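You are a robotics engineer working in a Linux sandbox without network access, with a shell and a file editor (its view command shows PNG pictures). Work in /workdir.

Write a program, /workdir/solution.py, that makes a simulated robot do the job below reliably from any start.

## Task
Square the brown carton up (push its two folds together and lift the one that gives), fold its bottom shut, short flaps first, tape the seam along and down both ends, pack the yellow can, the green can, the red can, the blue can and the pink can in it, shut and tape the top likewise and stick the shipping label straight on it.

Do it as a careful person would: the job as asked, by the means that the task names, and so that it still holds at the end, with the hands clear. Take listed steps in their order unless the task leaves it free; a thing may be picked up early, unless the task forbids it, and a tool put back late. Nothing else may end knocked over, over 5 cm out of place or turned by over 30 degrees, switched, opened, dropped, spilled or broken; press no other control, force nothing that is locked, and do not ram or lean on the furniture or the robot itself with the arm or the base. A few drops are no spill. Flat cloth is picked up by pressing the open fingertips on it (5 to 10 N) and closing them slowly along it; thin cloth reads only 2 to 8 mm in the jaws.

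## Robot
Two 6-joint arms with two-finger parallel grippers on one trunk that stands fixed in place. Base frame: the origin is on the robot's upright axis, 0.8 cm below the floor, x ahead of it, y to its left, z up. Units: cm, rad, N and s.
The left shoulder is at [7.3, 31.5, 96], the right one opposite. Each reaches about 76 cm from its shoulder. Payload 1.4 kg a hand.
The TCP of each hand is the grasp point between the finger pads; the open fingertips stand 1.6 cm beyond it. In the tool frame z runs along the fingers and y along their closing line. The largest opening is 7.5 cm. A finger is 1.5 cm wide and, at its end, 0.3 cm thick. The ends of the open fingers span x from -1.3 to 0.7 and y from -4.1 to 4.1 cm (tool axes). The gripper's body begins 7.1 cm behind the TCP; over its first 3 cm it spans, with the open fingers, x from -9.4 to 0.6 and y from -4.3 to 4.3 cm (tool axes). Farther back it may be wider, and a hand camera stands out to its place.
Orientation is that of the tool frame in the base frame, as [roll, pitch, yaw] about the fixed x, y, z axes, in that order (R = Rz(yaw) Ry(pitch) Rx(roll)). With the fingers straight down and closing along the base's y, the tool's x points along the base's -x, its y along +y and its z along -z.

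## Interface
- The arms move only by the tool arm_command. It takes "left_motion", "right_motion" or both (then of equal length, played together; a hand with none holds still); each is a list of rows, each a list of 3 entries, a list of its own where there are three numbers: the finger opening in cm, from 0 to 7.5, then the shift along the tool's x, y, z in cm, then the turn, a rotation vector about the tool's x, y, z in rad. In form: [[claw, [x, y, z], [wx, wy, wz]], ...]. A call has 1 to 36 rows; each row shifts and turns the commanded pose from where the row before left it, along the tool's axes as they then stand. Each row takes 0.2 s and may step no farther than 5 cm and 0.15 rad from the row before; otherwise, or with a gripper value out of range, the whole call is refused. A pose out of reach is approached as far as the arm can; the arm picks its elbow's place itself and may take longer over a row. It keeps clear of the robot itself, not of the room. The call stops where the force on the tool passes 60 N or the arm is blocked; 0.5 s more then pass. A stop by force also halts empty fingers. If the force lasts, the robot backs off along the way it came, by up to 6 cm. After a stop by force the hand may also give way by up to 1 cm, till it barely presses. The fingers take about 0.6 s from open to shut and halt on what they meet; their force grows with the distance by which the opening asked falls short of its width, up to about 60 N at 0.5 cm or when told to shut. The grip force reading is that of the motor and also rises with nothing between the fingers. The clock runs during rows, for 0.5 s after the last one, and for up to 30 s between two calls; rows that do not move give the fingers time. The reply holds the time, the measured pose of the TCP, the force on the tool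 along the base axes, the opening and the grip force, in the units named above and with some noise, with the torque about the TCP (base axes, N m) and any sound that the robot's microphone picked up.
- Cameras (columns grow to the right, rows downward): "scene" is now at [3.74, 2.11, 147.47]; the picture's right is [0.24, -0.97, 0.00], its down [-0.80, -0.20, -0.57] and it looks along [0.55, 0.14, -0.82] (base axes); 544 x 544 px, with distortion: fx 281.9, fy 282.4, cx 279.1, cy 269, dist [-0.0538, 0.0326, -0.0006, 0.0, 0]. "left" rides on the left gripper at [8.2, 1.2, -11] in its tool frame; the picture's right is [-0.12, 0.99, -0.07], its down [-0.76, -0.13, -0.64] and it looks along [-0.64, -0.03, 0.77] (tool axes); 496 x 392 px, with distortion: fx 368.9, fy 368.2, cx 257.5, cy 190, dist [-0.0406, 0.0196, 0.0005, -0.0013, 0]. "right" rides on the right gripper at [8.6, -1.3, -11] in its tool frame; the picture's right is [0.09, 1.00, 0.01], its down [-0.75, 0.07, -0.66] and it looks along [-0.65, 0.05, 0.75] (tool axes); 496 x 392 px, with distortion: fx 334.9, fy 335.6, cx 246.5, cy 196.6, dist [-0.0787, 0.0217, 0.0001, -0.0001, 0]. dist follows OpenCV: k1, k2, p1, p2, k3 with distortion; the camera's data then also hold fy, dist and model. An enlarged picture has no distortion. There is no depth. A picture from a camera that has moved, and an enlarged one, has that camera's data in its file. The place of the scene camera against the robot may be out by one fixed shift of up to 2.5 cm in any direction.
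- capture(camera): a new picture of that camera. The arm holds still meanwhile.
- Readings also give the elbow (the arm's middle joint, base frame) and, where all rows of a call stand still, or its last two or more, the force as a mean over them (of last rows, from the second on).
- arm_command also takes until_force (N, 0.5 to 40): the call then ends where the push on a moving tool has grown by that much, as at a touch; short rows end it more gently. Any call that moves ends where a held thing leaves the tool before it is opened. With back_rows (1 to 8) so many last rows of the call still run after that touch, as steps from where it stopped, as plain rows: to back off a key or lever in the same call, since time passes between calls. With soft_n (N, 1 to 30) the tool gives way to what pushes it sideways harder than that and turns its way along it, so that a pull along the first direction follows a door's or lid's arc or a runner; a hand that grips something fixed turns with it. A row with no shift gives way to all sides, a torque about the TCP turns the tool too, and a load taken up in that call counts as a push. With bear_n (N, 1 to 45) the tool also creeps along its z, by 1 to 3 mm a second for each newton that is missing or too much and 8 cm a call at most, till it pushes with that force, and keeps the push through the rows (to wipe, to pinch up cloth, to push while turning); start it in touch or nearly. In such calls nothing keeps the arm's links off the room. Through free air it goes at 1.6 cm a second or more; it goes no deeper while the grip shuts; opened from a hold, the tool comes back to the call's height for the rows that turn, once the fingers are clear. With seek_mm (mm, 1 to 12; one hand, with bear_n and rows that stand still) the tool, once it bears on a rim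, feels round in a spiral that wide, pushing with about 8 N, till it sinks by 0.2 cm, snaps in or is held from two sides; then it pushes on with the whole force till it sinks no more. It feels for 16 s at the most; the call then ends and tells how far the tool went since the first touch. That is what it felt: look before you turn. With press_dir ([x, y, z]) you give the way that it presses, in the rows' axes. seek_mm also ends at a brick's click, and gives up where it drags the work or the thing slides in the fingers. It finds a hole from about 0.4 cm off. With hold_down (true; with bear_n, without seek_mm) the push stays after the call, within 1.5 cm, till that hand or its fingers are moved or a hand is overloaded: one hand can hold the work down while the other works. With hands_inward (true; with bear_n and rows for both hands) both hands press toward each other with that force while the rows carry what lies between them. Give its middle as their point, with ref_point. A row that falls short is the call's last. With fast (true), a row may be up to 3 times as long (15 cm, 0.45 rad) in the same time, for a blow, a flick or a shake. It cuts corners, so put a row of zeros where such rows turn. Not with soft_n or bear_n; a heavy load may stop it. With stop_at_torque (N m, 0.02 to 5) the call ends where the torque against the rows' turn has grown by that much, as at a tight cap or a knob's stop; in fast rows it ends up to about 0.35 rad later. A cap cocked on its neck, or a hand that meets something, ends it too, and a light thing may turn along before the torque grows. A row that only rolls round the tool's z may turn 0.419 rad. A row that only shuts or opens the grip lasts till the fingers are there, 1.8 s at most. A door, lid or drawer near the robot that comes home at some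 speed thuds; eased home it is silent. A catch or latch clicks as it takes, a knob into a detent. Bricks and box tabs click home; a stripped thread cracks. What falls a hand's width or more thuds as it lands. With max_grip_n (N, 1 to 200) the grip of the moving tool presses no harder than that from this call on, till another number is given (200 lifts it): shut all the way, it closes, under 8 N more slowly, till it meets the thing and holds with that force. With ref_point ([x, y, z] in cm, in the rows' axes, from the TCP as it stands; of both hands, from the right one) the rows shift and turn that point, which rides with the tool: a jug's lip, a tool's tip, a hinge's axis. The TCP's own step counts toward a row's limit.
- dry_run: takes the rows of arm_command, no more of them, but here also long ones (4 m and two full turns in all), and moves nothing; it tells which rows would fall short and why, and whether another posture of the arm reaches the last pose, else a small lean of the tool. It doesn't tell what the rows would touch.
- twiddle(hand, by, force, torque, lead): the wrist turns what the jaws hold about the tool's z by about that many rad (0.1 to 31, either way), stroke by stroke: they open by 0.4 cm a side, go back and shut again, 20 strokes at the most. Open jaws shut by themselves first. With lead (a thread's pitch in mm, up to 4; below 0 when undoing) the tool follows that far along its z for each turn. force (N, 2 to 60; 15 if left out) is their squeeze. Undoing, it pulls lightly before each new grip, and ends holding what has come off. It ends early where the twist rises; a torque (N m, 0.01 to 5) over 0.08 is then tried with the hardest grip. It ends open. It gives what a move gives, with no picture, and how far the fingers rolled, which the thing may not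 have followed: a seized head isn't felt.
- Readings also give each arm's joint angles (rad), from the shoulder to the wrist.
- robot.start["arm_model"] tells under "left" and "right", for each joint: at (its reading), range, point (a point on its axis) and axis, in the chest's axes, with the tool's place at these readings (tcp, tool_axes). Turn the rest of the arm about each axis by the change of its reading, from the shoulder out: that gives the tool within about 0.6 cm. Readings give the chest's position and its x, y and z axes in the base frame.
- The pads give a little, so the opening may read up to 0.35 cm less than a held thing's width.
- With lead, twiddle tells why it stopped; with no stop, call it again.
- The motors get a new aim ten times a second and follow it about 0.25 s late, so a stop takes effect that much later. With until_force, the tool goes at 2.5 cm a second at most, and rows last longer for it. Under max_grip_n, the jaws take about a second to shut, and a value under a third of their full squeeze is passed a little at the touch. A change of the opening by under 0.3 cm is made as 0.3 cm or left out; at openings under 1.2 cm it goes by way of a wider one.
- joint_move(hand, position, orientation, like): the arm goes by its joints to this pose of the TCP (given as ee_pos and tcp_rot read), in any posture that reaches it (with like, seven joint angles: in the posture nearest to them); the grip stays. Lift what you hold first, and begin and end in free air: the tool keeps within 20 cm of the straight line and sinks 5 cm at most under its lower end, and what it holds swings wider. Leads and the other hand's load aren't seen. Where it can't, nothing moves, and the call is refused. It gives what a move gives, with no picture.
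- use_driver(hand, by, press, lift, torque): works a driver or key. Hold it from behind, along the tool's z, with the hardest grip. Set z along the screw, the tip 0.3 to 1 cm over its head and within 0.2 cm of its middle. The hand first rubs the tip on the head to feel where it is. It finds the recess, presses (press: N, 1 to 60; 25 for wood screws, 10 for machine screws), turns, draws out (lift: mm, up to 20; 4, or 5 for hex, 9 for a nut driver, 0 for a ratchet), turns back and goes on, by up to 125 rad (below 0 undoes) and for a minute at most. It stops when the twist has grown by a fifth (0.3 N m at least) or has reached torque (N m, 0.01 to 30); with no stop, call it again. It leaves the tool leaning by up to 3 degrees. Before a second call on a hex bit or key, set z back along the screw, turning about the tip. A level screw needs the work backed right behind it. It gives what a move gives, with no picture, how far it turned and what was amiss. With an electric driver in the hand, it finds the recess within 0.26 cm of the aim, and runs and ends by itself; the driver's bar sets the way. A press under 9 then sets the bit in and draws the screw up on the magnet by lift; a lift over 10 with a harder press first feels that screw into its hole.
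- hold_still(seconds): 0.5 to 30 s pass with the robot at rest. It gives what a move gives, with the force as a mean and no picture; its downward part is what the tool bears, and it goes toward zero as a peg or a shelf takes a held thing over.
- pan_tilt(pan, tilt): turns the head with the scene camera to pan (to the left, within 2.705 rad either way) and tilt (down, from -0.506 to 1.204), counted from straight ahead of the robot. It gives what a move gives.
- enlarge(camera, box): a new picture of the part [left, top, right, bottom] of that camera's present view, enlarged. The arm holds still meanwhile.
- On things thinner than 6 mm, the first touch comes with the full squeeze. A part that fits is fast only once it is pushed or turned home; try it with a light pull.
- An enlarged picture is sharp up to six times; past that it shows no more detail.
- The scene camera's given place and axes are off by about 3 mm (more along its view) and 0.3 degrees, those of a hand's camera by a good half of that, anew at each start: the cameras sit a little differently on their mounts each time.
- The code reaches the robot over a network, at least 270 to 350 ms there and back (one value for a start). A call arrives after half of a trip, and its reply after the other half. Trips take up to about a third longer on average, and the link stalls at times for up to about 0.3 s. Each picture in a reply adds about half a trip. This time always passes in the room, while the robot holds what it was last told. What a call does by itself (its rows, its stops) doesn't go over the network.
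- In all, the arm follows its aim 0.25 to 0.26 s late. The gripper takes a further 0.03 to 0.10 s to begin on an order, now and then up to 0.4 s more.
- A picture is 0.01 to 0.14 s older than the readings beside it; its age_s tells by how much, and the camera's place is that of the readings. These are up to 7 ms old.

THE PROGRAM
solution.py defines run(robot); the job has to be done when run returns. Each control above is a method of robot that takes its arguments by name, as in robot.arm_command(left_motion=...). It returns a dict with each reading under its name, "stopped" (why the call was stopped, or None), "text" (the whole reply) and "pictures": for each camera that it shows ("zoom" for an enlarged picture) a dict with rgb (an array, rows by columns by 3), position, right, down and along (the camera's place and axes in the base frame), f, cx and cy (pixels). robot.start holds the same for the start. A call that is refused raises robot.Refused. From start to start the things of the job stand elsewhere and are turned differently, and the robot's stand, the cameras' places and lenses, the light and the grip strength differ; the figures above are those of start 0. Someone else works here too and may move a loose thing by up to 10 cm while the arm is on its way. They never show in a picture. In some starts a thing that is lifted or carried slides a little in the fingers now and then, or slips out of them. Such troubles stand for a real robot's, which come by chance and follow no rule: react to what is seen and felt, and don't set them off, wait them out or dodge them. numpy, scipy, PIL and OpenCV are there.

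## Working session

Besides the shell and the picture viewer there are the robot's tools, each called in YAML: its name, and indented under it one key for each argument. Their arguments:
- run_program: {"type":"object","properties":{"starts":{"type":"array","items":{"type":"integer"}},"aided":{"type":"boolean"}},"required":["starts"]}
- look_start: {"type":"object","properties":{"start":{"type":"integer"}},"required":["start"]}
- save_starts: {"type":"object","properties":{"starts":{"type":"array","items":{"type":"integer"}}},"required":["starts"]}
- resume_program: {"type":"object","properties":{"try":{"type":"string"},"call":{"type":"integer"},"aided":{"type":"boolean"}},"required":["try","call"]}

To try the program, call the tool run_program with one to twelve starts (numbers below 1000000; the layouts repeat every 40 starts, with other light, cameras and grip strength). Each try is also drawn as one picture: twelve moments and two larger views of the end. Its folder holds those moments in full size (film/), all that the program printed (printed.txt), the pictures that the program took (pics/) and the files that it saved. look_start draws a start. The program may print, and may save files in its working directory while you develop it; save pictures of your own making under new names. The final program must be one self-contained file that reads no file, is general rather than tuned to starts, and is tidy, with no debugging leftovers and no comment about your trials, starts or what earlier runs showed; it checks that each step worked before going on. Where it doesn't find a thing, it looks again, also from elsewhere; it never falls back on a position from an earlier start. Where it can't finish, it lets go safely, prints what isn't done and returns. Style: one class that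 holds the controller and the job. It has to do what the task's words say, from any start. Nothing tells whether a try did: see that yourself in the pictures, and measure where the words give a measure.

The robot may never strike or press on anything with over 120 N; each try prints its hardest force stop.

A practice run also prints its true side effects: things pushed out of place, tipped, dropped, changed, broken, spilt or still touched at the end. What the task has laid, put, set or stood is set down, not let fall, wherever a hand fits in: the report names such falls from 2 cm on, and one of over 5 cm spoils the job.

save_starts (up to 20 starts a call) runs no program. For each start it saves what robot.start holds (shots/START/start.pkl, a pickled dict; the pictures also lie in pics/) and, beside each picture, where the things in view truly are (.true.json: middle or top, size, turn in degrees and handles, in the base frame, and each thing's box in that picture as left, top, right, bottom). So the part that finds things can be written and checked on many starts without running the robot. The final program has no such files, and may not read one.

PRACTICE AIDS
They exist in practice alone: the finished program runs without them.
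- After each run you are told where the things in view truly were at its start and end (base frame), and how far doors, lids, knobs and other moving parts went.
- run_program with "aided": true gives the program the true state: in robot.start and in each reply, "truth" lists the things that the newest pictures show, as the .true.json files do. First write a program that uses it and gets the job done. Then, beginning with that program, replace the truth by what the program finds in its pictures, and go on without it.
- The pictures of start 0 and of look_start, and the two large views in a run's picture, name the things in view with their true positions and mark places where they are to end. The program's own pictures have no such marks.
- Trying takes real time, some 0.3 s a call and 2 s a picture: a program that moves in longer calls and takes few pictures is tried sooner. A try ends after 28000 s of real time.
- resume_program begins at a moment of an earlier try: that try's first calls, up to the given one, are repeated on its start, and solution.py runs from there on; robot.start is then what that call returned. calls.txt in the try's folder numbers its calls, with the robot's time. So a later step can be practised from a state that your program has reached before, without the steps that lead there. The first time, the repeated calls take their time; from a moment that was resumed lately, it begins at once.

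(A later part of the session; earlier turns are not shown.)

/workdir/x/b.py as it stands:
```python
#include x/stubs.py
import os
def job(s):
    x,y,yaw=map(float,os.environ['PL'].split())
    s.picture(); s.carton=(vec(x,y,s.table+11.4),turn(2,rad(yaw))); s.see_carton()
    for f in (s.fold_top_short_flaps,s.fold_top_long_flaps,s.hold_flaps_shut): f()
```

```bash
cd /workdir && cat src/60_tape.py src/50_square.py
```

```text
    # ------------------------------------------------------------------ taping

    def take_gun(self):
        grasp = (GUN_GRIP, frame(vec(0.28, 0, -0.96), X), 5.5, NIL)
        for _ in range(4):
            before = self.gun
            self.travel('right', changed(grasp, 9 * Z), self.gun)
            self.see_gun('right')
            if norm(self.gun[0] - before[0]) < 1.5:
                self.move(self.gun, 2, right=[changed(grasp, 5 * Z), grasp])
                self.grip(0, 'right')
                if 1.5 < self.opening('right') < 3:
                    self.hold_gun_at(*grasp[:2])
                    for part in GUN_PARTS:
                        del self.obstacles[part]
                    self.nudge('right', 13 * Z)
                    return
                self.grip(5.5, 'right')
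                self.nudge('right', 9 * Z)
        raise RuntimeError('the tape gun could not be gripped')

    def hold_gun_at(self, p, axes):
        """Notes the tool's pose in the gun's frame."""
        self.held['right'] = {'grasp': (p, axes, 0, NIL), 'tip': (GUN_ROLLER - p) @ axes, 'weight': 4.5,
                              'middle': (vec(2, -0.5, 0) - p) @ axes,
                              'balls': np.c_[(GUN_BALLS[:, :3] - p) @ axes, GUN_BALLS[:, 3]]}

    def put_gun_back(self):
        grasp = self.held['right']['grasp']
        self.travel('right', changed(grasp, 11 * Z), self.gun)
        self.move(self.gun, right=changed(grasp, 1.5 * Z))
        self.move(self.gun, 0.5, right=changed(grasp, 0.3 * Z))
        self.held['right'] = None
        self.move(self.gun, right=grasp, dwell=2)
        self.grip(5, 'right')
        self.nudge('right', 9 * Z)
        self.see_gun('right')

    def roller_at(self, x, z, lean, along=0, up=0):
        """The aim (carton frame) with the roller over the seam and the handle leaning toward the robot."""
        axes = turn(1, -rad(lean)) @ np.c_[-Z, X, -Y]
        aim = placed((vec(x, 0, z) - axes @ GUN_ROLLER, axes), self.held['right']['grasp'])
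        return changed(aim, force=vec(along, 0, up))

    def roll(self, *waypoints, step=0.5, dwell=0):
        """Moves the gun while the left hand leans against its push; gives the roller's x and z, and the replies."""
        hold, along = self.aim['left'], self.carton[1][:, 0]
        aims = [placed(self.carton, self.roller_at(*waypoint)) for waypoint in waypoints]
        text = self.move(step=step, dwell=dwell, right=aims,
                         left=[changed(hold, force=hold[3] * Z - along * (aim[3] @ along)) for aim in aims])
        x, y, z = (self.tip('right') - self.carton[0]) @ self.carton[1]
        self.log('roll', vec(*waypoints[-1]), 'at', vec(x, y, z), 'F', (self.push('right') @ self.carton[1]).round(), 'lean', round(deg(np.arcsin((self.pose('right')[1] @ self.held['right']['grasp'][1].T)[2, 1]))), 'rips', text.count('rip,') + text.count('rip\n') + text.endswith('rip'))  #DEV
        return x, z, text

    @staticmethod
    def across_seam(height, opening, force=0):
        """The left hand's aim with one fingertip on each long flap, at the near end."""
        return touch(vec(-6.5, 0, height + 0.2), frame(0.3 * X - Z, -X), opening, -force * Z)

    def hold_flaps_shut(self):
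        self.approach(left=lambda: self.across_seam(8.5, 7.5))
        self.move(self.carton, 1, dwell=3, left=[self.across_seam(*waypoint) for waypoint in (
            (7, 7.5), (3.6, 7.5), (2, 6.3, 4), (1, 5.7, 8), (0, 5.5, 24), (0, 3, 24))])

    def tape_seam(self):
        """With the flaps held shut: up the far end, along the seam and down the near end, feeling for both edges."""
        def beside_seam(height, force=0):
            return touch(vec(-2, 6.3, height + 0.2), self.long_fork('left', 90)[1], 0, -force * Z)

        self.flaps[:] = 90
        self.see_carton()
        self.travel('right', self.roller_at(14.5, 3, 12), self.carton)
        self.picture('right')  #DEV
        self.move(self.carton, right=[self.roller_at(14, -6, 8), self.roller_at(12.4, -6, 8)])
        wall = self.roll((11.5, -6, 8, -6), dwell=2)[0]
        wall = self.roll((wall, -5, 8, -5, 1), (wall, -2.5, 12, -4.5, 1), (wall, -1, 14, -3, 1), step=0.4)[0]
        for height in np.arange(-0.5, 4, 0.4):
            x, top, _ = self.roll((wall, height, 14, -2.7, 0.5), step=0.2)
            if x < wall - 1:
                break
        x, top, _ = self.roll((x - 0.5, top, 14, -0.5, -5))
        top = self.roll((wall - 6, top, 5, -1, -6))[1]
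        self.move(left=[changed(self.aim['left']), changed(self.aim['left'], 3 * Z - self.carton[1][:, 0])])
        self.move(self.carton, left=[changed(beside_seam(3), vec(-4, 1, 0)), beside_seam(3), beside_seam(0), beside_seam(0, 20)])
        self.snap('hold2', self.carton[0], 16)  #DEV
        top = self.roll((0, top, 20, -1, -6), (-7, top, 38, -1, -6), (-8.7, top, 43, -1, -3), step=0.6)[1]
        for place in np.arange(-9.5, -16, -0.5):
            x, z, _ = self.roll((place, top, 45, -0.5, -2.7), step=0.25)
            if z < top - 0.7:
                break
        x = self.roll((x, top - 1.5, 47, 0, -1), (x, top - 1.7, 47, 4, -1), step=0.4)[0]
        x, z, _ = self.roll((x, top - 6.2, 47, 4.5, -1.5), step=0.4)
        self.cut_tape(x, z)
        self.move(self.carton, left=[beside_seam(0), beside_seam(7)])

    def cut_tape(self, x, z):
        text = self.roll((x, z, 40, 5), (x - 0.5, z - 0.3, 28, 5), dwell=1)[2]
        text += self.roll((x - 3, z, 30), (x - 3.5, 7, 30), step=1.5)[2]
        self.snap('cut', self.carton[0], 16)  #DEV
        if 'snap' not in text:
            raise RuntimeError('the tape was not cut')

    # ------------------------------------------------------------------ squaring up

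    @staticmethod
    def at_fold(hand, x, z, force=NIL):
        """Shut fingers that point down and in at a fold of the flat carton."""
        return touch(vec(x, 0, z), frame(-SIDE[hand] * X - Z, -Y), 0, force)

    def squaring_zone(self, pose):
        """Balls that cover the room needed to slide the flat carton to a pose, open it and work on it."""
        sheet = np.array([(x, y, 0.5) for x in np.linspace(-9, 24, 9) for y in np.linspace(-11.5, 11.5, 7)])
        sweep = np.vstack([p + sheet @ axes.T for p, axes in (between(self.carton, pose, t) for t in (0.35, 0.7, 1))])
        overhang = pose[0] + np.array([(-18, y, 9) for y in range(-12, 13, 4)]) @ pose[1].T
        arms = [self.balls_at(hand, placed(pose, self.at_fold(hand, x, 0.8))) for hand, x in zip(HANDS, (-12, 27))]
        return (np.vstack([sweep, overhang, self.bench + 16 * Z, arms[0][0], arms[1][0]]),
                np.r_[[2.5] * (len(sweep) + len(overhang)), 18, arms[0][1], arms[1][1]])

    def squaring_place(self):
        """The place for the flat carton that is near the bench and has the fewest things in the way."""
        def cost(pose):
            gaps = self.gaps(self.squaring_zone(pose), 'table', 'carton')
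            return (sum(4 * (gap < 0.7) if name in SLOTS else 30 * max(0.3 - gap, 0) for name, gap in gaps.items())
                    + 100 * max(0.35 - self.margin('left', placed(pose, self.at_fold('left', -11, 0))), 0)
                    + norm(pose[0] - self.bench - 4 * Y) + 0.3 * abs(deg(yaw_of(pose)) + 90))

        return min(((self.bench + vec(x, y, 0), turn(2, rad(yaw))) for x in (-1, 1, 3, 5) for y in range(-2, 19, 2)
                    for yaw in (-105, -97, -90, -83, -75)), key=cost)

    def make_room(self):
        """Stands cans aside that are in the way, and slides the flat carton to where both hands get at its folds."""
        def press(hand, height, force=0):
            point = vec(7.5 + 11 * SIDE[hand], -3, height)
            to_base = (ARMS[hand][1] - self.carton[0]) @ self.carton[1] - point
            return touch(point, downward(np.arctan2(to_base[1], to_base[0]), 15), 0, -force * Z)

        place = self.squaring_place()
        zone = self.squaring_zone(place)
        self.log('place', place[0], deg(yaw_of(place)), {k: round(float(v), 1) for k, v in self.gaps(zone, 'table', 'carton').items() if v < 1})  #DEV
        for colour in sorted(SLOTS, key=lambda name: -self.cans[name][1]):
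            if self.gaps(zone)[colour] < 0.7:
                self.shift_can(colour, zone)
        self.approach(**{hand: lambda hand=hand: press(hand, 6) for hand in HANDS})
        self.move_both(self.carton, press, [(1,), (0.8, 7)])
        self.move(**{hand: [placed(between(self.carton, place, t), press(hand, 0.8, 7)) for t in np.linspace(0, 1, 7)]
                     for hand in HANDS})
        self.move_both(place, press, [(1,), (8,)])
        self.carton = place

    def approach(self, **aims):
        """Takes the hands to aims in the carton's frame, and follows if the carton has been moved meanwhile."""
        for _ in range(4):
            before = self.carton
            for hand, aim in aims.items():
                self.travel(hand, aim(), self.carton)
            self.see_carton()
            if norm(self.carton[0] - before[0]) + 10 * norm(self.carton[1][0] - before[1][0]) < 1.2:
                return
        raise RuntimeError('the carton does not stay in its place')

    def open_carton(self):
        """Pushes the folds together and lifts the one that gives till the carton is past square."""
        def brace(force):
            return self.at_fold('left', -10.6, level['left'], vec(force, 0, -3))

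        def lift(angle, force):
            fold = 10.2 * X + turn(1, -rad(angle)) @ X * 15
            return self.at_fold('right', fold[0], level['right'] + fold[2], -force * unit(fold + 10.6 * X))

        outside = {'left': -12, 'right': 27}
        self.approach(**{hand: lambda hand=hand: self.at_fold(hand, outside[hand], 8) for hand in HANDS})
        self.move(self.carton, **{hand: self.at_fold(hand, outside[hand], -0.2, -2 * Z) for hand in HANDS})
        level = {hand: self.tip(hand)[2] - self.table for hand in HANDS}
        self.log('level', level)  #DEV
        self.move(self.carton, 0.5, left=[self.at_fold('left', x, level['left'] + 0.1) for x in (-12, -10.6)],
                  right=[self.at_fold('right', x, level['right'] + 0.5) for x in (27, 25.7)])
        for squeeze in (30, 37, 44):
            self.move(self.carton, left=brace(squeeze), right=lift(2, squeeze), dwell=1)
            self.move(self.carton, 0.4, left=[brace(squeeze), brace(0.6 * squeeze)],
                      right=[lift(8, squeeze), lift(18, 0.6 * squeeze)])
            self.show('lifted')  #DEV
            self.shear = 20
            self.see_carton()
            if self.shear > 12:
                break
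        else:
            raise RuntimeError('the fold does not give')
        easing = [(angle, np.interp(angle, (30, 50, 70), (11, 7, 5))) for angle in np.linspace(30, 104, 8)]
        self.move(self.carton, 1, left=[brace(force * np.cos(rad(angle) / 2.5)) for angle, force in easing],
                  right=[lift(*step) for step in easing], dwell=2)
        self.show('104'); self.snap('104', self.carton[0] + 7 * Z, 25)  #DEV
        self.move(self.carton, 1, left=brace(0), right=[lift(angle, force) for angle, force in ((90, 2), (75, 1), (60, 0))])
        self.move(self.carton, left=[self.at_fold('left', -12, 1.5), self.at_fold('left', -14, 8)],
                  right=[changed(lift(60, 0), vec(3, 0, 1.5)), changed(lift(60, 0), vec(6, 0, 6))])
        self.shear = 55
        self.see_carton()

    def stand_carton_up(self):
        """Takes the lying tube by its upper bottom flap and tips it onto its top flaps."""
        def pinch(tipped, pitch, lift, opening=0):
            fingers = turn(0, -rad(pitch)) @ Z
            hinge = vec(WIDTH * np.cos(rad(self.shear)), -HEIGHT - FLAP, WIDTH * np.sin(rad(self.shear)))
            return (vec(0, foot, lift) + turn(0, -rad(tipped)) @ hinge - 5.5 * fingers, frame(fingers, X), opening, NIL)

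        foot = HEIGHT / 2 + FLAP
        self.park('left')
        self.approach(right=lambda: changed(pinch(0, 120, 0.5, 4), -5.5 * Y))
        self.move(self.carton, 2, right=[changed(pinch(0, 120, -0.8, 4), -4.5 * Y), pinch(0, 120, -2.3, 4)])
        self.move(self.carton, 0.5, right=pinch(0, 115, 0.3), dwell=1)
        if self.opening('right') < 0.12:
            raise RuntimeError('the fingers missed the flap')
        axes = turn(2, rad(-45 - self.shear / 2))
        goal = (self.bench - axes @ vec(WIDTH / 2 * np.cos(rad(self.shear)), foot + WIDTH / 2 * np.sin(rad(self.shear)), 0), axes)
        self.move(step=2, right=[placed(between(self.carton, goal, t), pinch(tipped, pitch, 1.5))
                                 for tipped, pitch, t in ((20, 118, 0.2), (38, 135, 0.6), (60, 160, 1))])
        self.move(goal, 1, right=[pinch(60, 160, 0), pinch(75, 160, 0), pinch(90, 158, 0)])
        self.grip(5, 'right')
        self.nudge('right', -6 * self.aim['right'][1][:, 2])
        self.stance, self.carton = 'bottom up', (self.bench + (HEIGHT + FLAP) * Z, axes)
        self.see_carton()

    def true_carton_up(self):
        """Shears the standing tube by its short flaps until it springs back to square."""
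        def pinch(hand, shear, height, opening):
            half = turn(2, rad(shear - 90) / 2)
            return half.T @ X * SIDE[hand] * LENGTH / 2 + (6 + height) * Z, half @ frame(0.3 * Y - Z, -Y), opening, NIL

        beyond = 50
        for _ in range(4):
            self.approach(**{hand: lambda hand=hand: placed((NIL, turn(2, rad(self.shear - 90) / 2)), pinch(hand, self.shear, 5, 5))
                             for hand in HANDS[::-1]})
            self.move_both((self.carton[0], self.carton[1] @ turn(2, rad(self.shear - 90) / 2)), pinch, [(self.shear, 4, 5), (self.shear, 0, 5)])
            self.grip(0, *HANDS)
            if min(map(self.opening, HANDS)) < 0.12:
                raise RuntimeError('the fingers missed a flap')
            way = np.sign(90 - self.shear)
            self.carton, self.shear = (self.bench + vec(-2, 0, HEIGHT + FLAP), turn(2, -np.pi / 2)), 90
            self.move_both(self.carton, pinch, [(90, 1, 0), (90 + way * beyond / 2, 1, 0), (90 + way * beyond, 1, 0)], spin=0.08, dwell=2)
            self.snap('sheared', self.carton[0])  #DEV
            self.move_both(self.carton, pinch, [(90 + way * beyond / 2, 1, 0), (90, 1, 0), (90, 0, 0)], spin=0.08)
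            self.grip(4, *HANDS)
            self.move_both(self.carton, pinch, [(90, 5, 4)])
            self.see_carton()
            if abs(self.shear - 90) < 4:
                return
            beyond = beyond + 6 if np.sign(90 - self.shear) == way else 30
        raise RuntimeError('the carton does not stay square')
```

```bash
cd /workdir && cat src/40_cans.py src/dev.py tools/fake.py tools/b.py tools/o.py
```

```text
    # ------------------------------------------------------------------ cans

    def note_can(self, colour, top):
        half = vec(self.can_radius, self.can_radius, (top[2] - self.table) / 2)
        self.cans[colour], self.obstacles[colour] = top, (top - half[2] * Z, EYE, half)

    @staticmethod
    def at_can(top, heading, tilt, opening=7.5):
        """The aim with the finger pads just below the shoulder of an upright can."""
        axes = downward(heading, tilt)
        return top - (2.1 + tilt / 50) * Z - axes[:, 2], axes, opening, NIL

    def can_grasp(self, colour, top, tilts):
        """The left hand's best tilt and aim for a can with its top at a point, or None."""
        choice = []
        for tilt in tilts:
            for heading in rad(np.arange(0, 360, 10)):
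                aim = self.at_can(top, heading, tilt)
                margin = self.margin('left', aim, changed(aim, 12 * Z))
                if margin > 0.12:
                    gap = min(self.gaps(self.balls_at('left', aim), colour).values())
                    choice += [(min(gap, 1.5) + 3 * min(margin, 0.5) - abs(tilt - 15) / 40, tilt, aim)] * int(gap > -0.3)
        return max(choice, key=lambda entry: entry[0])[1:] if choice else None

    def take_can(self, colour, tilt):
        """Grips a can and gives the aim in which it was gripped."""
        for _ in range(4):
            top = self.cans[colour]
            grasp = self.can_grasp(colour, top, [tilt])
            if grasp is None:
                raise RuntimeError(f'the {colour} can is out of reach')
            self.travel('left', changed(grasp[1], 7 * Z))
            self.see_can(colour, 'left')
            if norm(self.cans[colour] - top) < 1.5:
                aim = changed(grasp[1], self.cans[colour] - top)
                self.move(left=[changed(aim, 4 * Z), aim])
                self.grip(0, 'left')
                self.show('gripped', ['left']); self.picture('left')  #DEV
                if abs(self.opening('left') - 2 * self.can_radius) < 0.8:
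                    axis = (np.linspace(self.cans[colour], vec(*self.cans[colour][:2], self.table), 5) - aim[0]) @ aim[1]
                    self.held['left'] = {'tip': axis[4], 'top': axis[0], 'weight': 2, 'middle': axis[2],
                                         'balls': np.c_[axis[1:4], [self.can_radius + 0.4] * 3]}
                    del self.obstacles[colour]
                    return aim
                self.grip(7.5, 'left')
                self.nudge('left', 7 * Z)
        raise RuntimeError(f'the {colour} can could not be gripped')

    def set_can_down(self, colour, aim, opening):
        self.move(left=[changed(aim, 1.2 * Z, 0), changed(aim, -0.1 * Z, 0, -2 * Z)], step=0.8)
        self.note_can(colour, aim[0] + aim[1] @ self.held['left']['top'])
        self.held['left'] = None
        self.move(left=changed(aim, opening=opening), dwell=3)

    def shift_can(self, colour, zone=None, tilt_next=None):
        """Stands a can on a free spot outside a zone of balls, where it can be gripped with tilt_next."""
        top = self.cans[colour]
        spots = np.array([(x, y, top[2]) for x in range(22, 64, 2) for y in range(8, 70, 2)])
        spots = spots[[self.inside_table(spot) > 6 for spot in spots]]
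        boxes = [box for name, box in self.obstacles.items() if name not in (colour, 'table')]
        ways = np.linspace(top, spots, 25) * vec(1, 1, 0) + (self.table + 2.5) * Z
        room = np.min([box_gap(ways, box) for box in boxes], axis=0) - self.can_radius
        free = room.min(0) > np.minimum(room[0], 1) - 0.1
        cost = (norm(spots - top, axis=1) + 25 * ~free + 10 * np.maximum(4.5 - room[-1], 0)
                + 2 * np.maximum(norm((spots - ARMS['left'][1])[:, :2], axis=1) - 44, 0))
        allowed = room[-1] > 2
        if zone:
            allowed &= (norm(spots[:, None] - zone[0], axis=-1) - zone[1]).min(1) > self.can_radius + 2.5
        for i in sorted(np.flatnonzero(allowed), key=cost.__getitem__):
            tilts = [tilt for tilt in (0, 15, 30, 45, 60, 70) if self.can_grasp(colour, spots[i], [tilt])]
            grasp = self.can_grasp(colour, top, tilts)
            if grasp and (tilt_next is None or self.can_grasp(colour, spots[i], [tilt_next])):
                start, end = self.take_can(colour, grasp[0]), self.can_grasp(colour, spots[i], grasp[:1])[1]
                postures = np.linspace(*(inverse(self.arm['left'], *aim[:2])[0] for aim in (start, end)), 9)
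                way = [(start[0] + (end[0] - start[0]) * k / 8 + 1.8 * Z,
                        downward(yaw_of(forward(self.arm['left'], q)), grasp[0]), 0, NIL) for k, q in enumerate(postures)]
                if free[i] and norm(self.cans[colour] - top) < 1 and self.margin('left', *way) > 0.05 \
                        and min(self.gaps(self.balls_at('left', start, *way)).values()) > -0.3:
                    self.move(left=way, step=2.5)
                else:
                    self.nudge('left', 11 * Z)
                    self.travel('left', changed(end, 11 * Z, 0))
                self.set_can_down(colour, end, 7.5)
                self.nudge('left', 7 * Z)
                return
        raise RuntimeError(f'there is no free spot for the {colour} can')

    def pack_can(self, colour):
        def over_slot(rise, opening=0):
            """High up, the arm does not reach with its fingers straight down, so that the can goes in aslant."""
            high = np.interp(rise, (10, 20), (0, 1))
            top = vec(x, y, 2 * BOARD - HEIGHT + self.can_radius * np.sin(rad(lean))) + turn(0, -rad(lean)) @ Z * height
            slant = turn(1, -high * rad(max(20 - tilt, 0))) @ turn(0, -rad(lean))
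            return placed((top * vec(1 - high / 2, 1 - high, 1) + rise * Z, slant),
                          self.at_can(NIL, rad(heading), tilt, opening))

        x, y, heading, tilt, lean = SLOTS[colour]
        if self.can_grasp(colour, self.cans[colour], [tilt]) is None:
            self.shift_can(colour, tilt_next=tilt)
        self.take_can(colour, tilt)
        height, loose = self.cans[colour][2] - self.table, self.opening('left') + 0.9
        self.nudge('left', 11 * Z, 2.5)
        self.approach(left=lambda: over_slot(20.5))
        self.move(self.carton, left=[over_slot(rise) for rise in (20, 10)], step=2)
        self.move(self.carton, left=over_slot(2), step=1)
        self.snap('in', self.carton[0]); self.show('in', ['left'])  #DEV
        self.set_can_down(colour, placed(self.carton, over_slot(0)), loose)
        self.show('set', ['left'])  #DEV
        self.move(self.carton, left=[over_slot(rise, loose) for rise in (1, 2, 3, 10, 15)], step=2)
        self.see_carton()

import pickle, base64, json, traceback, time
np.set_printoptions(precision=2,suppress=True,linewidth=170)
class Dev(CartonPacker):
    def __init__(s,robot,state=None):
        s.n=0; super().__init__(robot); s.__dict__.update(state or {})
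        if state and 'overview' in state: s.overview['rgb']=cv2.imdecode(s.overview['rgb'],1)
    def log(s,*a):
        with open('log.txt','a') as f: print(f'[{s.n}]',*[round(float(v),2) if isinstance(v,float) else v for v in a],file=f)
    def dump(s,name,v): pickle.dump(v,open(name+'.pkl','wb'))
    def save(s,tag=''):
        s.dump(f'state_{s.n}',{k:v for k,v in s.__dict__.items() if k not in('robot','reading','misses')}|({'overview':s.overview|{'rgb':cv2.imencode('.jpg',s.overview['rgb'],[1,97])[1]}} if hasattr(s,'overview') else {})|{'reading':{k:v for k,v in s.reading.items() if k!='pictures'}}); s.log('CHECKPOINT',tag,'t',s.reading['t'])
    def call(s,name,**kw):
        s.n+=1; r=super().call(name,**kw)
        if r.get('stopped'): s.log('STOP',r['stopped'])
        for l in r['text'].split('\n'):
            if l and not l.startswith(('t:','left_','right_','chest','head','left joints','right joints','stopped','taken','stops so far')) and 'times; it has' not in l and set(l[7:].split(', '))!={'rip'}: s.log('TEXT',l)
        if r.get('truth') and r.get('pictures'): json.dump(r['truth'],open(f'truth_{s.n:03d}.json','w'))
        return r
    def lead(s,h,aim):
        m=inverse(s.arm[h],*aim[:2])
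        if m[1]<0 and getattr(s,'warned',0)!=s.n: s.warned=s.n; s.log('UNREACHABLE',h,aim[0],*m)
        return super().lead(h,aim)
    def picture(s,camera='scene',at=None,half=None):
        c=super().picture(camera,at,half); k=camera[0] if at is None else 'z'
        cv2.imwrite(f'p{s.n:03d}{k}.jpg',c['rgb'][...,::-1],[1,97]); s.dump(f'p{s.n:03d}{k}',{a:b for a,b in c.items() if a!='rgb'}|{'q':{h:s.joints(h) for h in HANDS},'w':{h:s.opening(h) for h in HANDS},'state':{k:v for k,v in s.__dict__.items() if k not in('robot','reading','overview','misses')}})
        return c
    def show(s,tag='',hands=HANDS):
        s.log(tag,*[v for h in hands for v in ('|',h[0],s.tip(h).round(1),'lag',s.lag(h).round(1),'F',s.push(h).round(0),'w',s.opening(h))])
    def truth(s): return {t['name']:t for t in s.reading.get('truth',[])}
    def tell(s,tag=''):
        T=s.truth(); b=T.get('brown carton'); i=T.get('brown carton inside')
        if T: s.log(tag,'TRUE',' '.join(''.join(w[:2] for w in k.split()[2:4])+'=%.0f'%t['now'] for k,t in sorted(T.items()) if abs(t.get('now',0))>0.9 and k[-9:] not in ('back wall','ight wall')),b and (b['centre'],b['yaw'],b['tilt']),i and i['top'])
    def snap(s,tag='',at=None,half=22):
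        c=s.picture('scene',at,half); s.tell(tag); return c

def guarded(job):
    def run(robot):
        s=Dev(robot,STATE)
        try: job(s)
        except Exception: s.log('FAILED',' | '.join(l.strip() for l in traceback.format_exc().split('\n')[3:] if l.strip(' ~^') and 'File' not in l)[-700:])
        s.save('end')
    return run
#!/usr/bin/env python3
# kinematic pre-check of the dev build: fake.py [run dir with pictures]; scene pictures are re-projections of that run's last scene picture
import os,sys,glob,shutil
os.environ['OMP_NUM_THREADS']='1'
shutil.rmtree('/tmp/fk',True); os.makedirs('/tmp/fk'); os.chdir('/tmp/fk')
G={'FAKE':True}; exec(open('/workdir/solution.py').read(),G); globals().update(G)
src=sys.argv[1] if len(sys.argv)>1 else '065_start18'; f=sorted(glob.glob(f'/workdir/runs/{src}*/p*s.jpg') or glob.glob('/workdir/runs/065_start18/p*s.jpg'))[-1]
C=pickle.load(open(f[:-4]+'.pkl','rb')); C['rgb']=cv2.imread(f)[...,::-1].copy(); TR=list({t['name']:t for g in sorted(glob.glob(f'/workdir/runs/{src}*/truth*')) if not STATE or int(g[-8:-5])<=STATE['n']+1 for t in json.load(open(g))}.values())
raw=lambda c:dict(rgb=c['rgb'],position=c['position'],right=c['axes'][:,0],along=c['axes'][:,2],f=c['focus'][0],fy=c['focus'][1],cx=c['centre'][0],cy=c['centre'][1],dist=c['k'])
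class R:
    class Refused(Exception): pass
    def __init__(s):
        s.start=dict(STATE['reading']) if STATE else pickle.load(open('/workdir/shots/18/start.pkl','rb')); s.r=dict(s.start,stopped=None,text='',truth=TR); s.n=STATE['n'] if STATE else 0
        s.c=dict(STATE['commanded']) if STATE else {h:(vec(*s.r[h+'_ee_pos']),Rotation.from_euler('xyz',s.r[h+'_tcp_rot']).as_matrix()) for h in HANDS}
    def out(s,**k): s.n+=1; return dict(s.r,**k)
    def arm_command(s,**kw):
        n=len(next(v for k,v in kw.items() if 'motion' in k)); out=[]; assert 0<n<=36; s.r['t']+=0.2*n+0.85
        for i in range(n):
            Q=[]; m=[]
            for h in HANDS:
                if h+'_motion' in kw:
                    w,d,o=kw[h+'_motion'][i]; p,A=s.c[h]; s.c[h]=(p+A@d,A@rotation(o)); s.r[h+'_opening']=w; assert 0<=w<=7.5,w
                q,mm=inverse(ARMS[h],*s.c[h]); m.append(mm); Q.append(arm_balls(ARMS[h],q[None],hand_balls(s.r[h+'_opening'])))
            g=norm(Q[0][0][0][:,None]-Q[1][0][0],axis=-1)-Q[0][1][:,None]-Q[1][1]
            out.append((g.min(),min((box_gap(P,b)-r).min() for P,r in Q for b in TRUNK),*m,*np.unravel_index(g.argmin(),g.shape)))
        out=np.array(out)
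        if out[:,:2].min()<0.7 or out[:,2:4].min()<0.06: print(s.n+1,[f'{f.name}:{f.lineno}' for f in traceback.extract_stack()][3:-3],'gap,body,margins',out[:,:4].min(0),'pair',out[out[:,0].argmin(),4:],'rows',out[:,:4].argmin(0),n)
        D=s.dev; names=' '.join(f.name for f in traceback.extract_stack())
        for h in HANDS:
            if s.r[h+'_opening']==0: s.r[h+'_opening']=2*D.can_radius if '_can' in names and h=='left' else 2.17 if h=='right' and('gun' in names or 'tape' in names) else 0.25
        for h in HANDS:
            p,A=forward(ARMS[h],D.posture[h]-D.joint_error(h,D.posture[h]-D.joint_offset[h])); s.r[h+'_ee_pos']=p.tolist(); s.r[h+'_tcp_rot']=Rotation.from_matrix(A).as_euler('xyz').tolist()
        return s.out(text='heard: snap' if 'tape_seam' in names else '')
    def capture(s,camera): return s.out(pictures={camera:raw(C)})
    def enlarge(s,camera,box):
        k=544/(box[2]-box[0]); c=dict(C,rgb=cv2.resize(C['rgb'][box[1]:box[3],box[0]:box[2]],(544,544),interpolation=cv2.INTER_CUBIC),focus=C['focus']*k,centre=(C['centre']+.5-box[:2])*k-.5)
        return s.out(pictures={'zoom':raw(c)})
    def joint_move(s,hand,position,orientation): s.c[hand]=(vec(*position),Rotation.from_euler('xyz',orientation).as_matrix()); return s.out()
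    def __getattr__(s,k): return lambda **kw:s.out()
ini=Dev.__init__
def init(s,r,st): r.dev=s; ini(s,r,st)
Dev.__init__=init; Dev.show=Dev.tell=lambda *a,**k:None
G['run'](R()); print(''.join(l[:900] for l in open('log.txt') if 'FAILED' in l or 'UNREACH' in l or 'POINT end' in l))
#!/usr/bin/env python3
# b.py x/file.py [run call] -> dev build ; b.py final -> clean build.  Always writes core.py (dev classes) for offline use
import sys,base64,glob,re,os
os.chdir('/workdir'); rd=lambda f:open(f).read() if os.path.exists(f) else ''
code=''.join(rd(f) for f in sorted(glob.glob('src/[0-9]*.py')))
for k in ('CONSTANTS','HELPERS','INIT'): code=code.replace('#'+k+'\n',rd(f'src/{k.lower()}.py'))
open('core.py','w').write(code+rd('src/dev.py'))
if len(sys.argv)<2: sys.exit()
if sys.argv[1]=='final': code=re.sub(r'^.*#DEV\n','',code,flags=re.M)
else:
    st='STATE=None\n'
    if len(sys.argv)>2:
        d=glob.glob('runs/'+sys.argv[2]+('' if 'start' in sys.argv[2] else '*'))[0]
        import zlib
        st='import zlib\nSTATE=pickle.loads(zlib.decompress(base64.b64decode(%r)))\n'%base64.b64encode(zlib.compress(open(f'{d}/state_{sys.argv[3]}.pkl','rb').read())).decode()
    src=re.sub(r'^#include (\S+)$',lambda m:rd(m.group(1)),rd(sys.argv[1]),flags=re.M)
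    code+=rd('src/dev.py')+st+src+'\nrun=guarded(job)\n'
compile(code,'s','exec'); open('solution.py','w').write(code)
import sys,glob,os; sys.path.insert(0,'/workdir'); os.environ['OMP_NUM_THREADS']='1'
from core import *
def rundir(r=None): return sorted(glob.glob('/workdir/runs/*'),key=os.path.getmtime)[-1] if r is None else glob.glob('/workdir/runs/'+str(r).zfill(3)+('' if 'start' in str(r) else '_*'))[0]
def loadf(f):
    c=pickle.load(open(f[:-4]+'.pkl','rb')); c['rgb']=cv2.imread(f)[...,::-1].copy(); t=os.path.dirname(f)+'/truth_'+os.path.basename(f)[1:-5]+'.json'
    c['truth']={a['name']:a for a in json.load(open(t))} if os.path.exists(t) else {}; return c
def loadp(run,n): return loadf(glob.glob(rundir(run)+'/p%03d?.jpg'%n)[0])
def shot_truth(k):
    return {t['name']:t for f in glob.glob(f'/workdir/shots/{k}/pics/*.true.json') for t in json.load(open(f))['things']}
def draw(im,c,P,col=(0,255,255),r=1):
    for u in project(c,np.array(P)).reshape(-1,2): cv2.circle(im,(int(u[0]*8),int(u[1]*8)),r*8,col,-1,cv2.LINE_AA,3)
def sheet(ims,cols,size=None,f='/tmp/m.jpg'):
    ims=[cv2.resize(i,size,interpolation=cv2.INTER_AREA) for i in ims] if size else list(ims); ims+=[ims[0]*0]*(-len(ims)%cols)
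    cv2.imwrite(f,np.vstack([np.hstack(ims[i:i+cols]) for i in range(0,len(ims),cols)]))
```

```bash
cd /workdir && cat src/20_calib.py
```

```text
    # ------------------------------------------------------------------ cameras

    def picture(self, camera='scene', at=None, half=None):
        """A picture with its camera's corrected pose; with at, an enlarged one of that spot of the scene."""
        if at is None:
            raw = self.call('capture', camera=camera)['pictures'][camera]
        else:
            size = self.overview['rgb'].shape[0]
            r = min(size / 2, half * self.overview['focus'][0] / ((at - self.overview['position'])
                                                                  @ self.overview['axes'][:, 2]))
            u = np.clip(project(self.overview, at), r, size - r)
            raw = self.call('enlarge', camera=camera, box=[int(v) for v in np.r_[u - r, u + r]])['pictures']['zoom']
        position, axes = vec(*raw['position']), frame(vec(*raw['along']), vec(*raw['right']))
        if camera == 'scene':
            position, axes = position + self.camera_offset[:3], rotation(self.camera_offset[3:]) @ axes
        else:
            (read_p, read_axes), (p, true_axes) = self.read_pose(camera), self.pose(camera)
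            correction = true_axes @ read_axes.T
            position, axes = p + correction @ (position - read_p), correction @ axes
        return {'rgb': np.asarray(raw['rgb'], np.uint8), 'position': position, 'axes': axes,
                'focus': vec(raw['f'], raw.get('fy', raw['f'])), 'centre': vec(raw['cx'], raw['cy']),
                'k': raw.get('dist', (0, 0))}

    @staticmethod
    def features(picture):
        grey = cv2.normalize(cv2.cvtColor(picture['rgb'], cv2.COLOR_RGB2GRAY), None, 0, 255, cv2.NORM_MINMAX)
        points, looks = cv2.SIFT_create(1500, contrastThreshold=0.03).detectAndCompute(grey, None)
        return np.array([point.pt for point in points]), looks

    def find_leaflet(self):
        """The rough middle of the leaflet: where the table holds the most print."""
        points = on_level(self.overview, self.features(self.overview)[0], 85)
        points = points[(points[:, 0] > 45) & (norm(points[:, :2], axis=1) < 105)]
        near = norm(points[:, None] - points, axis=-1) < 18
        return points[near[near.sum(1).argmax()]].mean(0)

    def tour(self, hand, poses, opening, stops):
        """Visits some of the poses, as unlike each other as can be, and yields at each."""
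        choice = np.array([q for q, margin in (inverse(self.arm[hand], *pose) for pose in poses) if margin > 0.2])
        choice = choice[self.clearance(hand, choice, opening) > 3]
        chosen = [PARKED]
        for _ in range(min(stops, len(choice))):
            apart = norm((choice[:, None] - np.array(chosen)) * vec(3, 2, 2, 1, 1, 0.7), axis=-1)
            chosen.append(choice[apart.min(1).argmax()])
        del chosen[0]
        while chosen:
            q = chosen.pop(np.abs(chosen - self.posture[hand]).max(1).argmin())
            self.travel(hand, (*forward(self.arm[hand], q), opening, NIL))
            yield

    @staticmethod
    def poses_facing(hand, target):
        """Poses in which the hand's camera sees the target."""
        random = np.random.default_rng(0)
        for _ in range(1500):
            eye = random.uniform((18, -18, 94), (48, 40, 128)) * vec(1, -SIDE[hand], 1)
            axes = frame(target - eye, random.normal(size=3)) @ frame(vec(-0.54, 0, 0.84), X).T
            yield eye - axes @ vec(8.4, 0, -11), axes

    def poses_showing_tip(self, hand):
        """Poses in which the scene camera sees the shut fingers' tip against a light ground."""
        random, eye = np.random.default_rng(0), self.overview['position']
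        brightness = self.overview['rgb'].max(2)
        light = cv2.erode(brightness, np.ones((21, 21))) > 0.5 * self.white.max()
        for _ in range(2500):
            tip = random.uniform((26, -12, 88), (52, 26, 103)) * vec(1, -SIDE[hand], 1)
            axes = frame(vec(0, 0.5 * SIDE[hand], -1) + 0.6 * random.normal(size=3), random.normal(size=3))
            sight, pose = unit(tip - eye), (tip - axes @ FINGERTIP, axes)
            column, row = project(self.overview, tip).astype(int)
            q, margin = inverse(self.arm[hand], *pose)
            if margin > 0.2 and light[row, column] and abs(sight @ axes[:, 2]) < 0.6:
                points, radii = arm_balls(self.arm[hand], q[None], hand_balls(0))
                off = norm(np.cross(points[0] - tip - 1.5 * axes[:, 2], sight), axis=1)
                if (off > radii + 1)[radii > 1.55].all():
                    yield pose

    def sight_tip(self, hand):
        """The ray from the scene camera to the shut fingers' tip."""
        p, axes = self.pose(hand)
        picture = self.picture(at=p + axes @ FINGERTIP, half=5)
        root, end = project(picture, np.array([p, p + axes @ FINGERTIP]))
        brightness = cv2.GaussianBlur(picture['rgb'].max(2), (0, 0), 1.5)
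        near = norm(np.indices(brightness.shape).T - len(brightness) / 2, axis=-1) < 0.37 * len(brightness)
        dark = near & (brightness < np.percentile(brightness, (3, 80)) @ (0.6, 0.4))
        for pixels in blobs(opened(dark, 9))[:1]:
            along = pixels @ unit(end - root)
            pixels = pixels[along > along.max() - 35]
            if pixels.std(0).max() < 22:
                return [(hand, self.joints(hand), rays(picture, pixels.mean(0)))]
        return []

    def sight_leaflet(self, hand, sheet, print_on_sheet):
        """Rays from the scene camera and from the hand's one (tool frame) to the same bits of print."""
        picture = self.picture(hand)
        points, looks = self.features(picture)
        pairs = cv2.BFMatcher().knnMatch(looks, print_on_sheet[1], k=2) if len(points) else []
        pairs = np.array([(a.queryIdx, a.trainIdx) for a, b in pairs if a.distance < 0.8 * b.distance])
        if len(pairs) < 15:
            return []
        here, there = points[pairs[:, 0]], print_on_sheet[0][pairs[:, 1]]
        good = np.flatnonzero(cv2.findHomography(there, here, cv2.RANSAC, 3)[1])
        if len(np.unique(there[good], axis=0)) < 12:
            return []
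        good = good[np.linspace(0, len(good) - 1, min(len(good), 50)).astype(int)]
        p, axes = self.pose(hand)
        return [(hand, self.joints(hand), rays(sheet, there[good]), (picture['position'] - p) @ axes,
                 rays(picture, here[good]) @ axes)]

    def adjust(self, sights, leaflet):
        """Fits the arms and the cameras so that the rays of all sights meet; the leaflet is a plane."""
        spread = {'joints': np.tile(rad([1.2, 1.2, 1.2, 3, 3, 3]), (2, 1)),
                  'mounts': np.tile([0.7, 0.7, 0.3, 0.01, 0.012, 0.005], (2, 1)),
                  'cameras': np.tile([0.2, 0.2, 0.2, 0.0035, 0.0035, 0.0035], (2, 1)),
                  'scene': vec(1.2, 1.2, 1.2, 0.0035, 0.0035, 0.0035), 'plane': vec(8, 0.5, 0.5),
                  'scatter': np.full((len(sights), 6), rad(0.1))}
        ends = np.cumsum([s.size for s in spread.values()])
        to_leaflet = leaflet - self.overview['position']

        def unpack(x):
            v = {name: s * part.reshape(s.shape) for (name, s), part in zip(spread.items(), np.split(x, ends))}
            return v, {hand: (SIDE[hand], ARMS[hand][1] + m[:3], rotation(m[3:] - 0.01 * Y))
                       for hand, m in zip(HANDS, v['mounts'])}

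        def errors(x):
            v, arms = unpack(x)
            eye, head, misses = self.overview['position'] + v['scene'][:3], rotation(v['scene'][3:]), []
            normal = frame(to_leaflet, Z) @ vec(*v['plane'][1:], 1)
            postures = np.array([sight[1] for sight in sights]) + v['scatter']
            for hand, offset, camera in zip(HANDS, v['joints'], v['cameras']):
                lens = rotation(camera[3:])
                for (owner, _, seen, *own), p, axes in zip(sights, *forward(arms[hand], postures + offset)):
                    seen = seen @ head.T
                    if owner == hand and own:
                        points = eye + seen * ((norm(to_leaflet) + v['plane'][0]) / (seen @ normal))[:, None]
                        meant = unit(points - p - axes @ (own[0] + camera[:3]))
                        misses.append(500 * (meant - own[1] @ (axes @ lens).T).ravel())
                    elif owner == hand:
                        misses.append(np.cross(p + 1.3 * axes[:, 2] - eye, seen) / 0.08)
            self.misses = misses  #DEV
            return np.concatenate(misses), x

        v, self.arm = unpack(fit(errors, np.zeros(ends[-1]), [100, 20, 4, 1.5, 1.5]))
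        self.joint_offset, self.camera_offset = dict(zip(HANDS, v['joints'])), v['scene']
        self.log('tips', [round(0.08 * float(norm(m)), 2) for m in self.misses if len(m) == 3], 'views', [round(float(np.median(abs(m))), 1) for m in self.misses if len(m) > 3], 'scatter', deg(v['scatter']).std(), 'joints', deg(v['joints']).round(1).tolist(), 'scene', v['scene'][:3])  #DEV
        eye = self.overview['position'] + v['scene'][:3]
        return eye + to_leaflet + v['plane'][0] * unit(to_leaflet), unit(frame(to_leaflet, Z) @ vec(*v['plane'][1:], 1))

    def calibrate(self):
        """Finds the errors of the arms and of the scene camera from views of the leaflet and the fingertips."""
        self.park(*HANDS)
        self.call('pan_tilt', pan=0, tilt=0.95)
        self.overview = self.picture()
        self.white = np.median(plan_view(self.overview, vec(50, 0, 74), EYE, (20, 55), 1).reshape(-1, 3), axis=0)
        middle = self.find_leaflet()
        self.obstacles['leaflet'] = (middle, frame(Z, middle), vec(12, 24, 15))
        sheet = self.picture(at=middle, half=24)
        print_on_sheet, sights = self.features(sheet), []
        for hand in HANDS:
            before = len(sights)
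            for _ in self.tour(hand, self.poses_facing(hand, middle), 7.5, 7):
                sights += self.sight_leaflet(hand, sheet, print_on_sheet)
            for _ in self.tour(hand, self.poses_showing_tip(hand), 0, 10):
                sights += self.sight_tip(hand)
            self.park(hand)
            if len(sights) - before < 7:
                raise RuntimeError(f'the {hand} hand is not seen well enough')
        self.dump('sights', (sights, middle))  #DEV
        middle, normal = self.adjust(sights, middle)
        self.obstacles['leaflet'] = (middle, frame(normal, Z), vec(18, 25, 1))
        self.overview = self.picture()
        for hand in HANDS:
            self.take_over(hand, 7.5, True)
```

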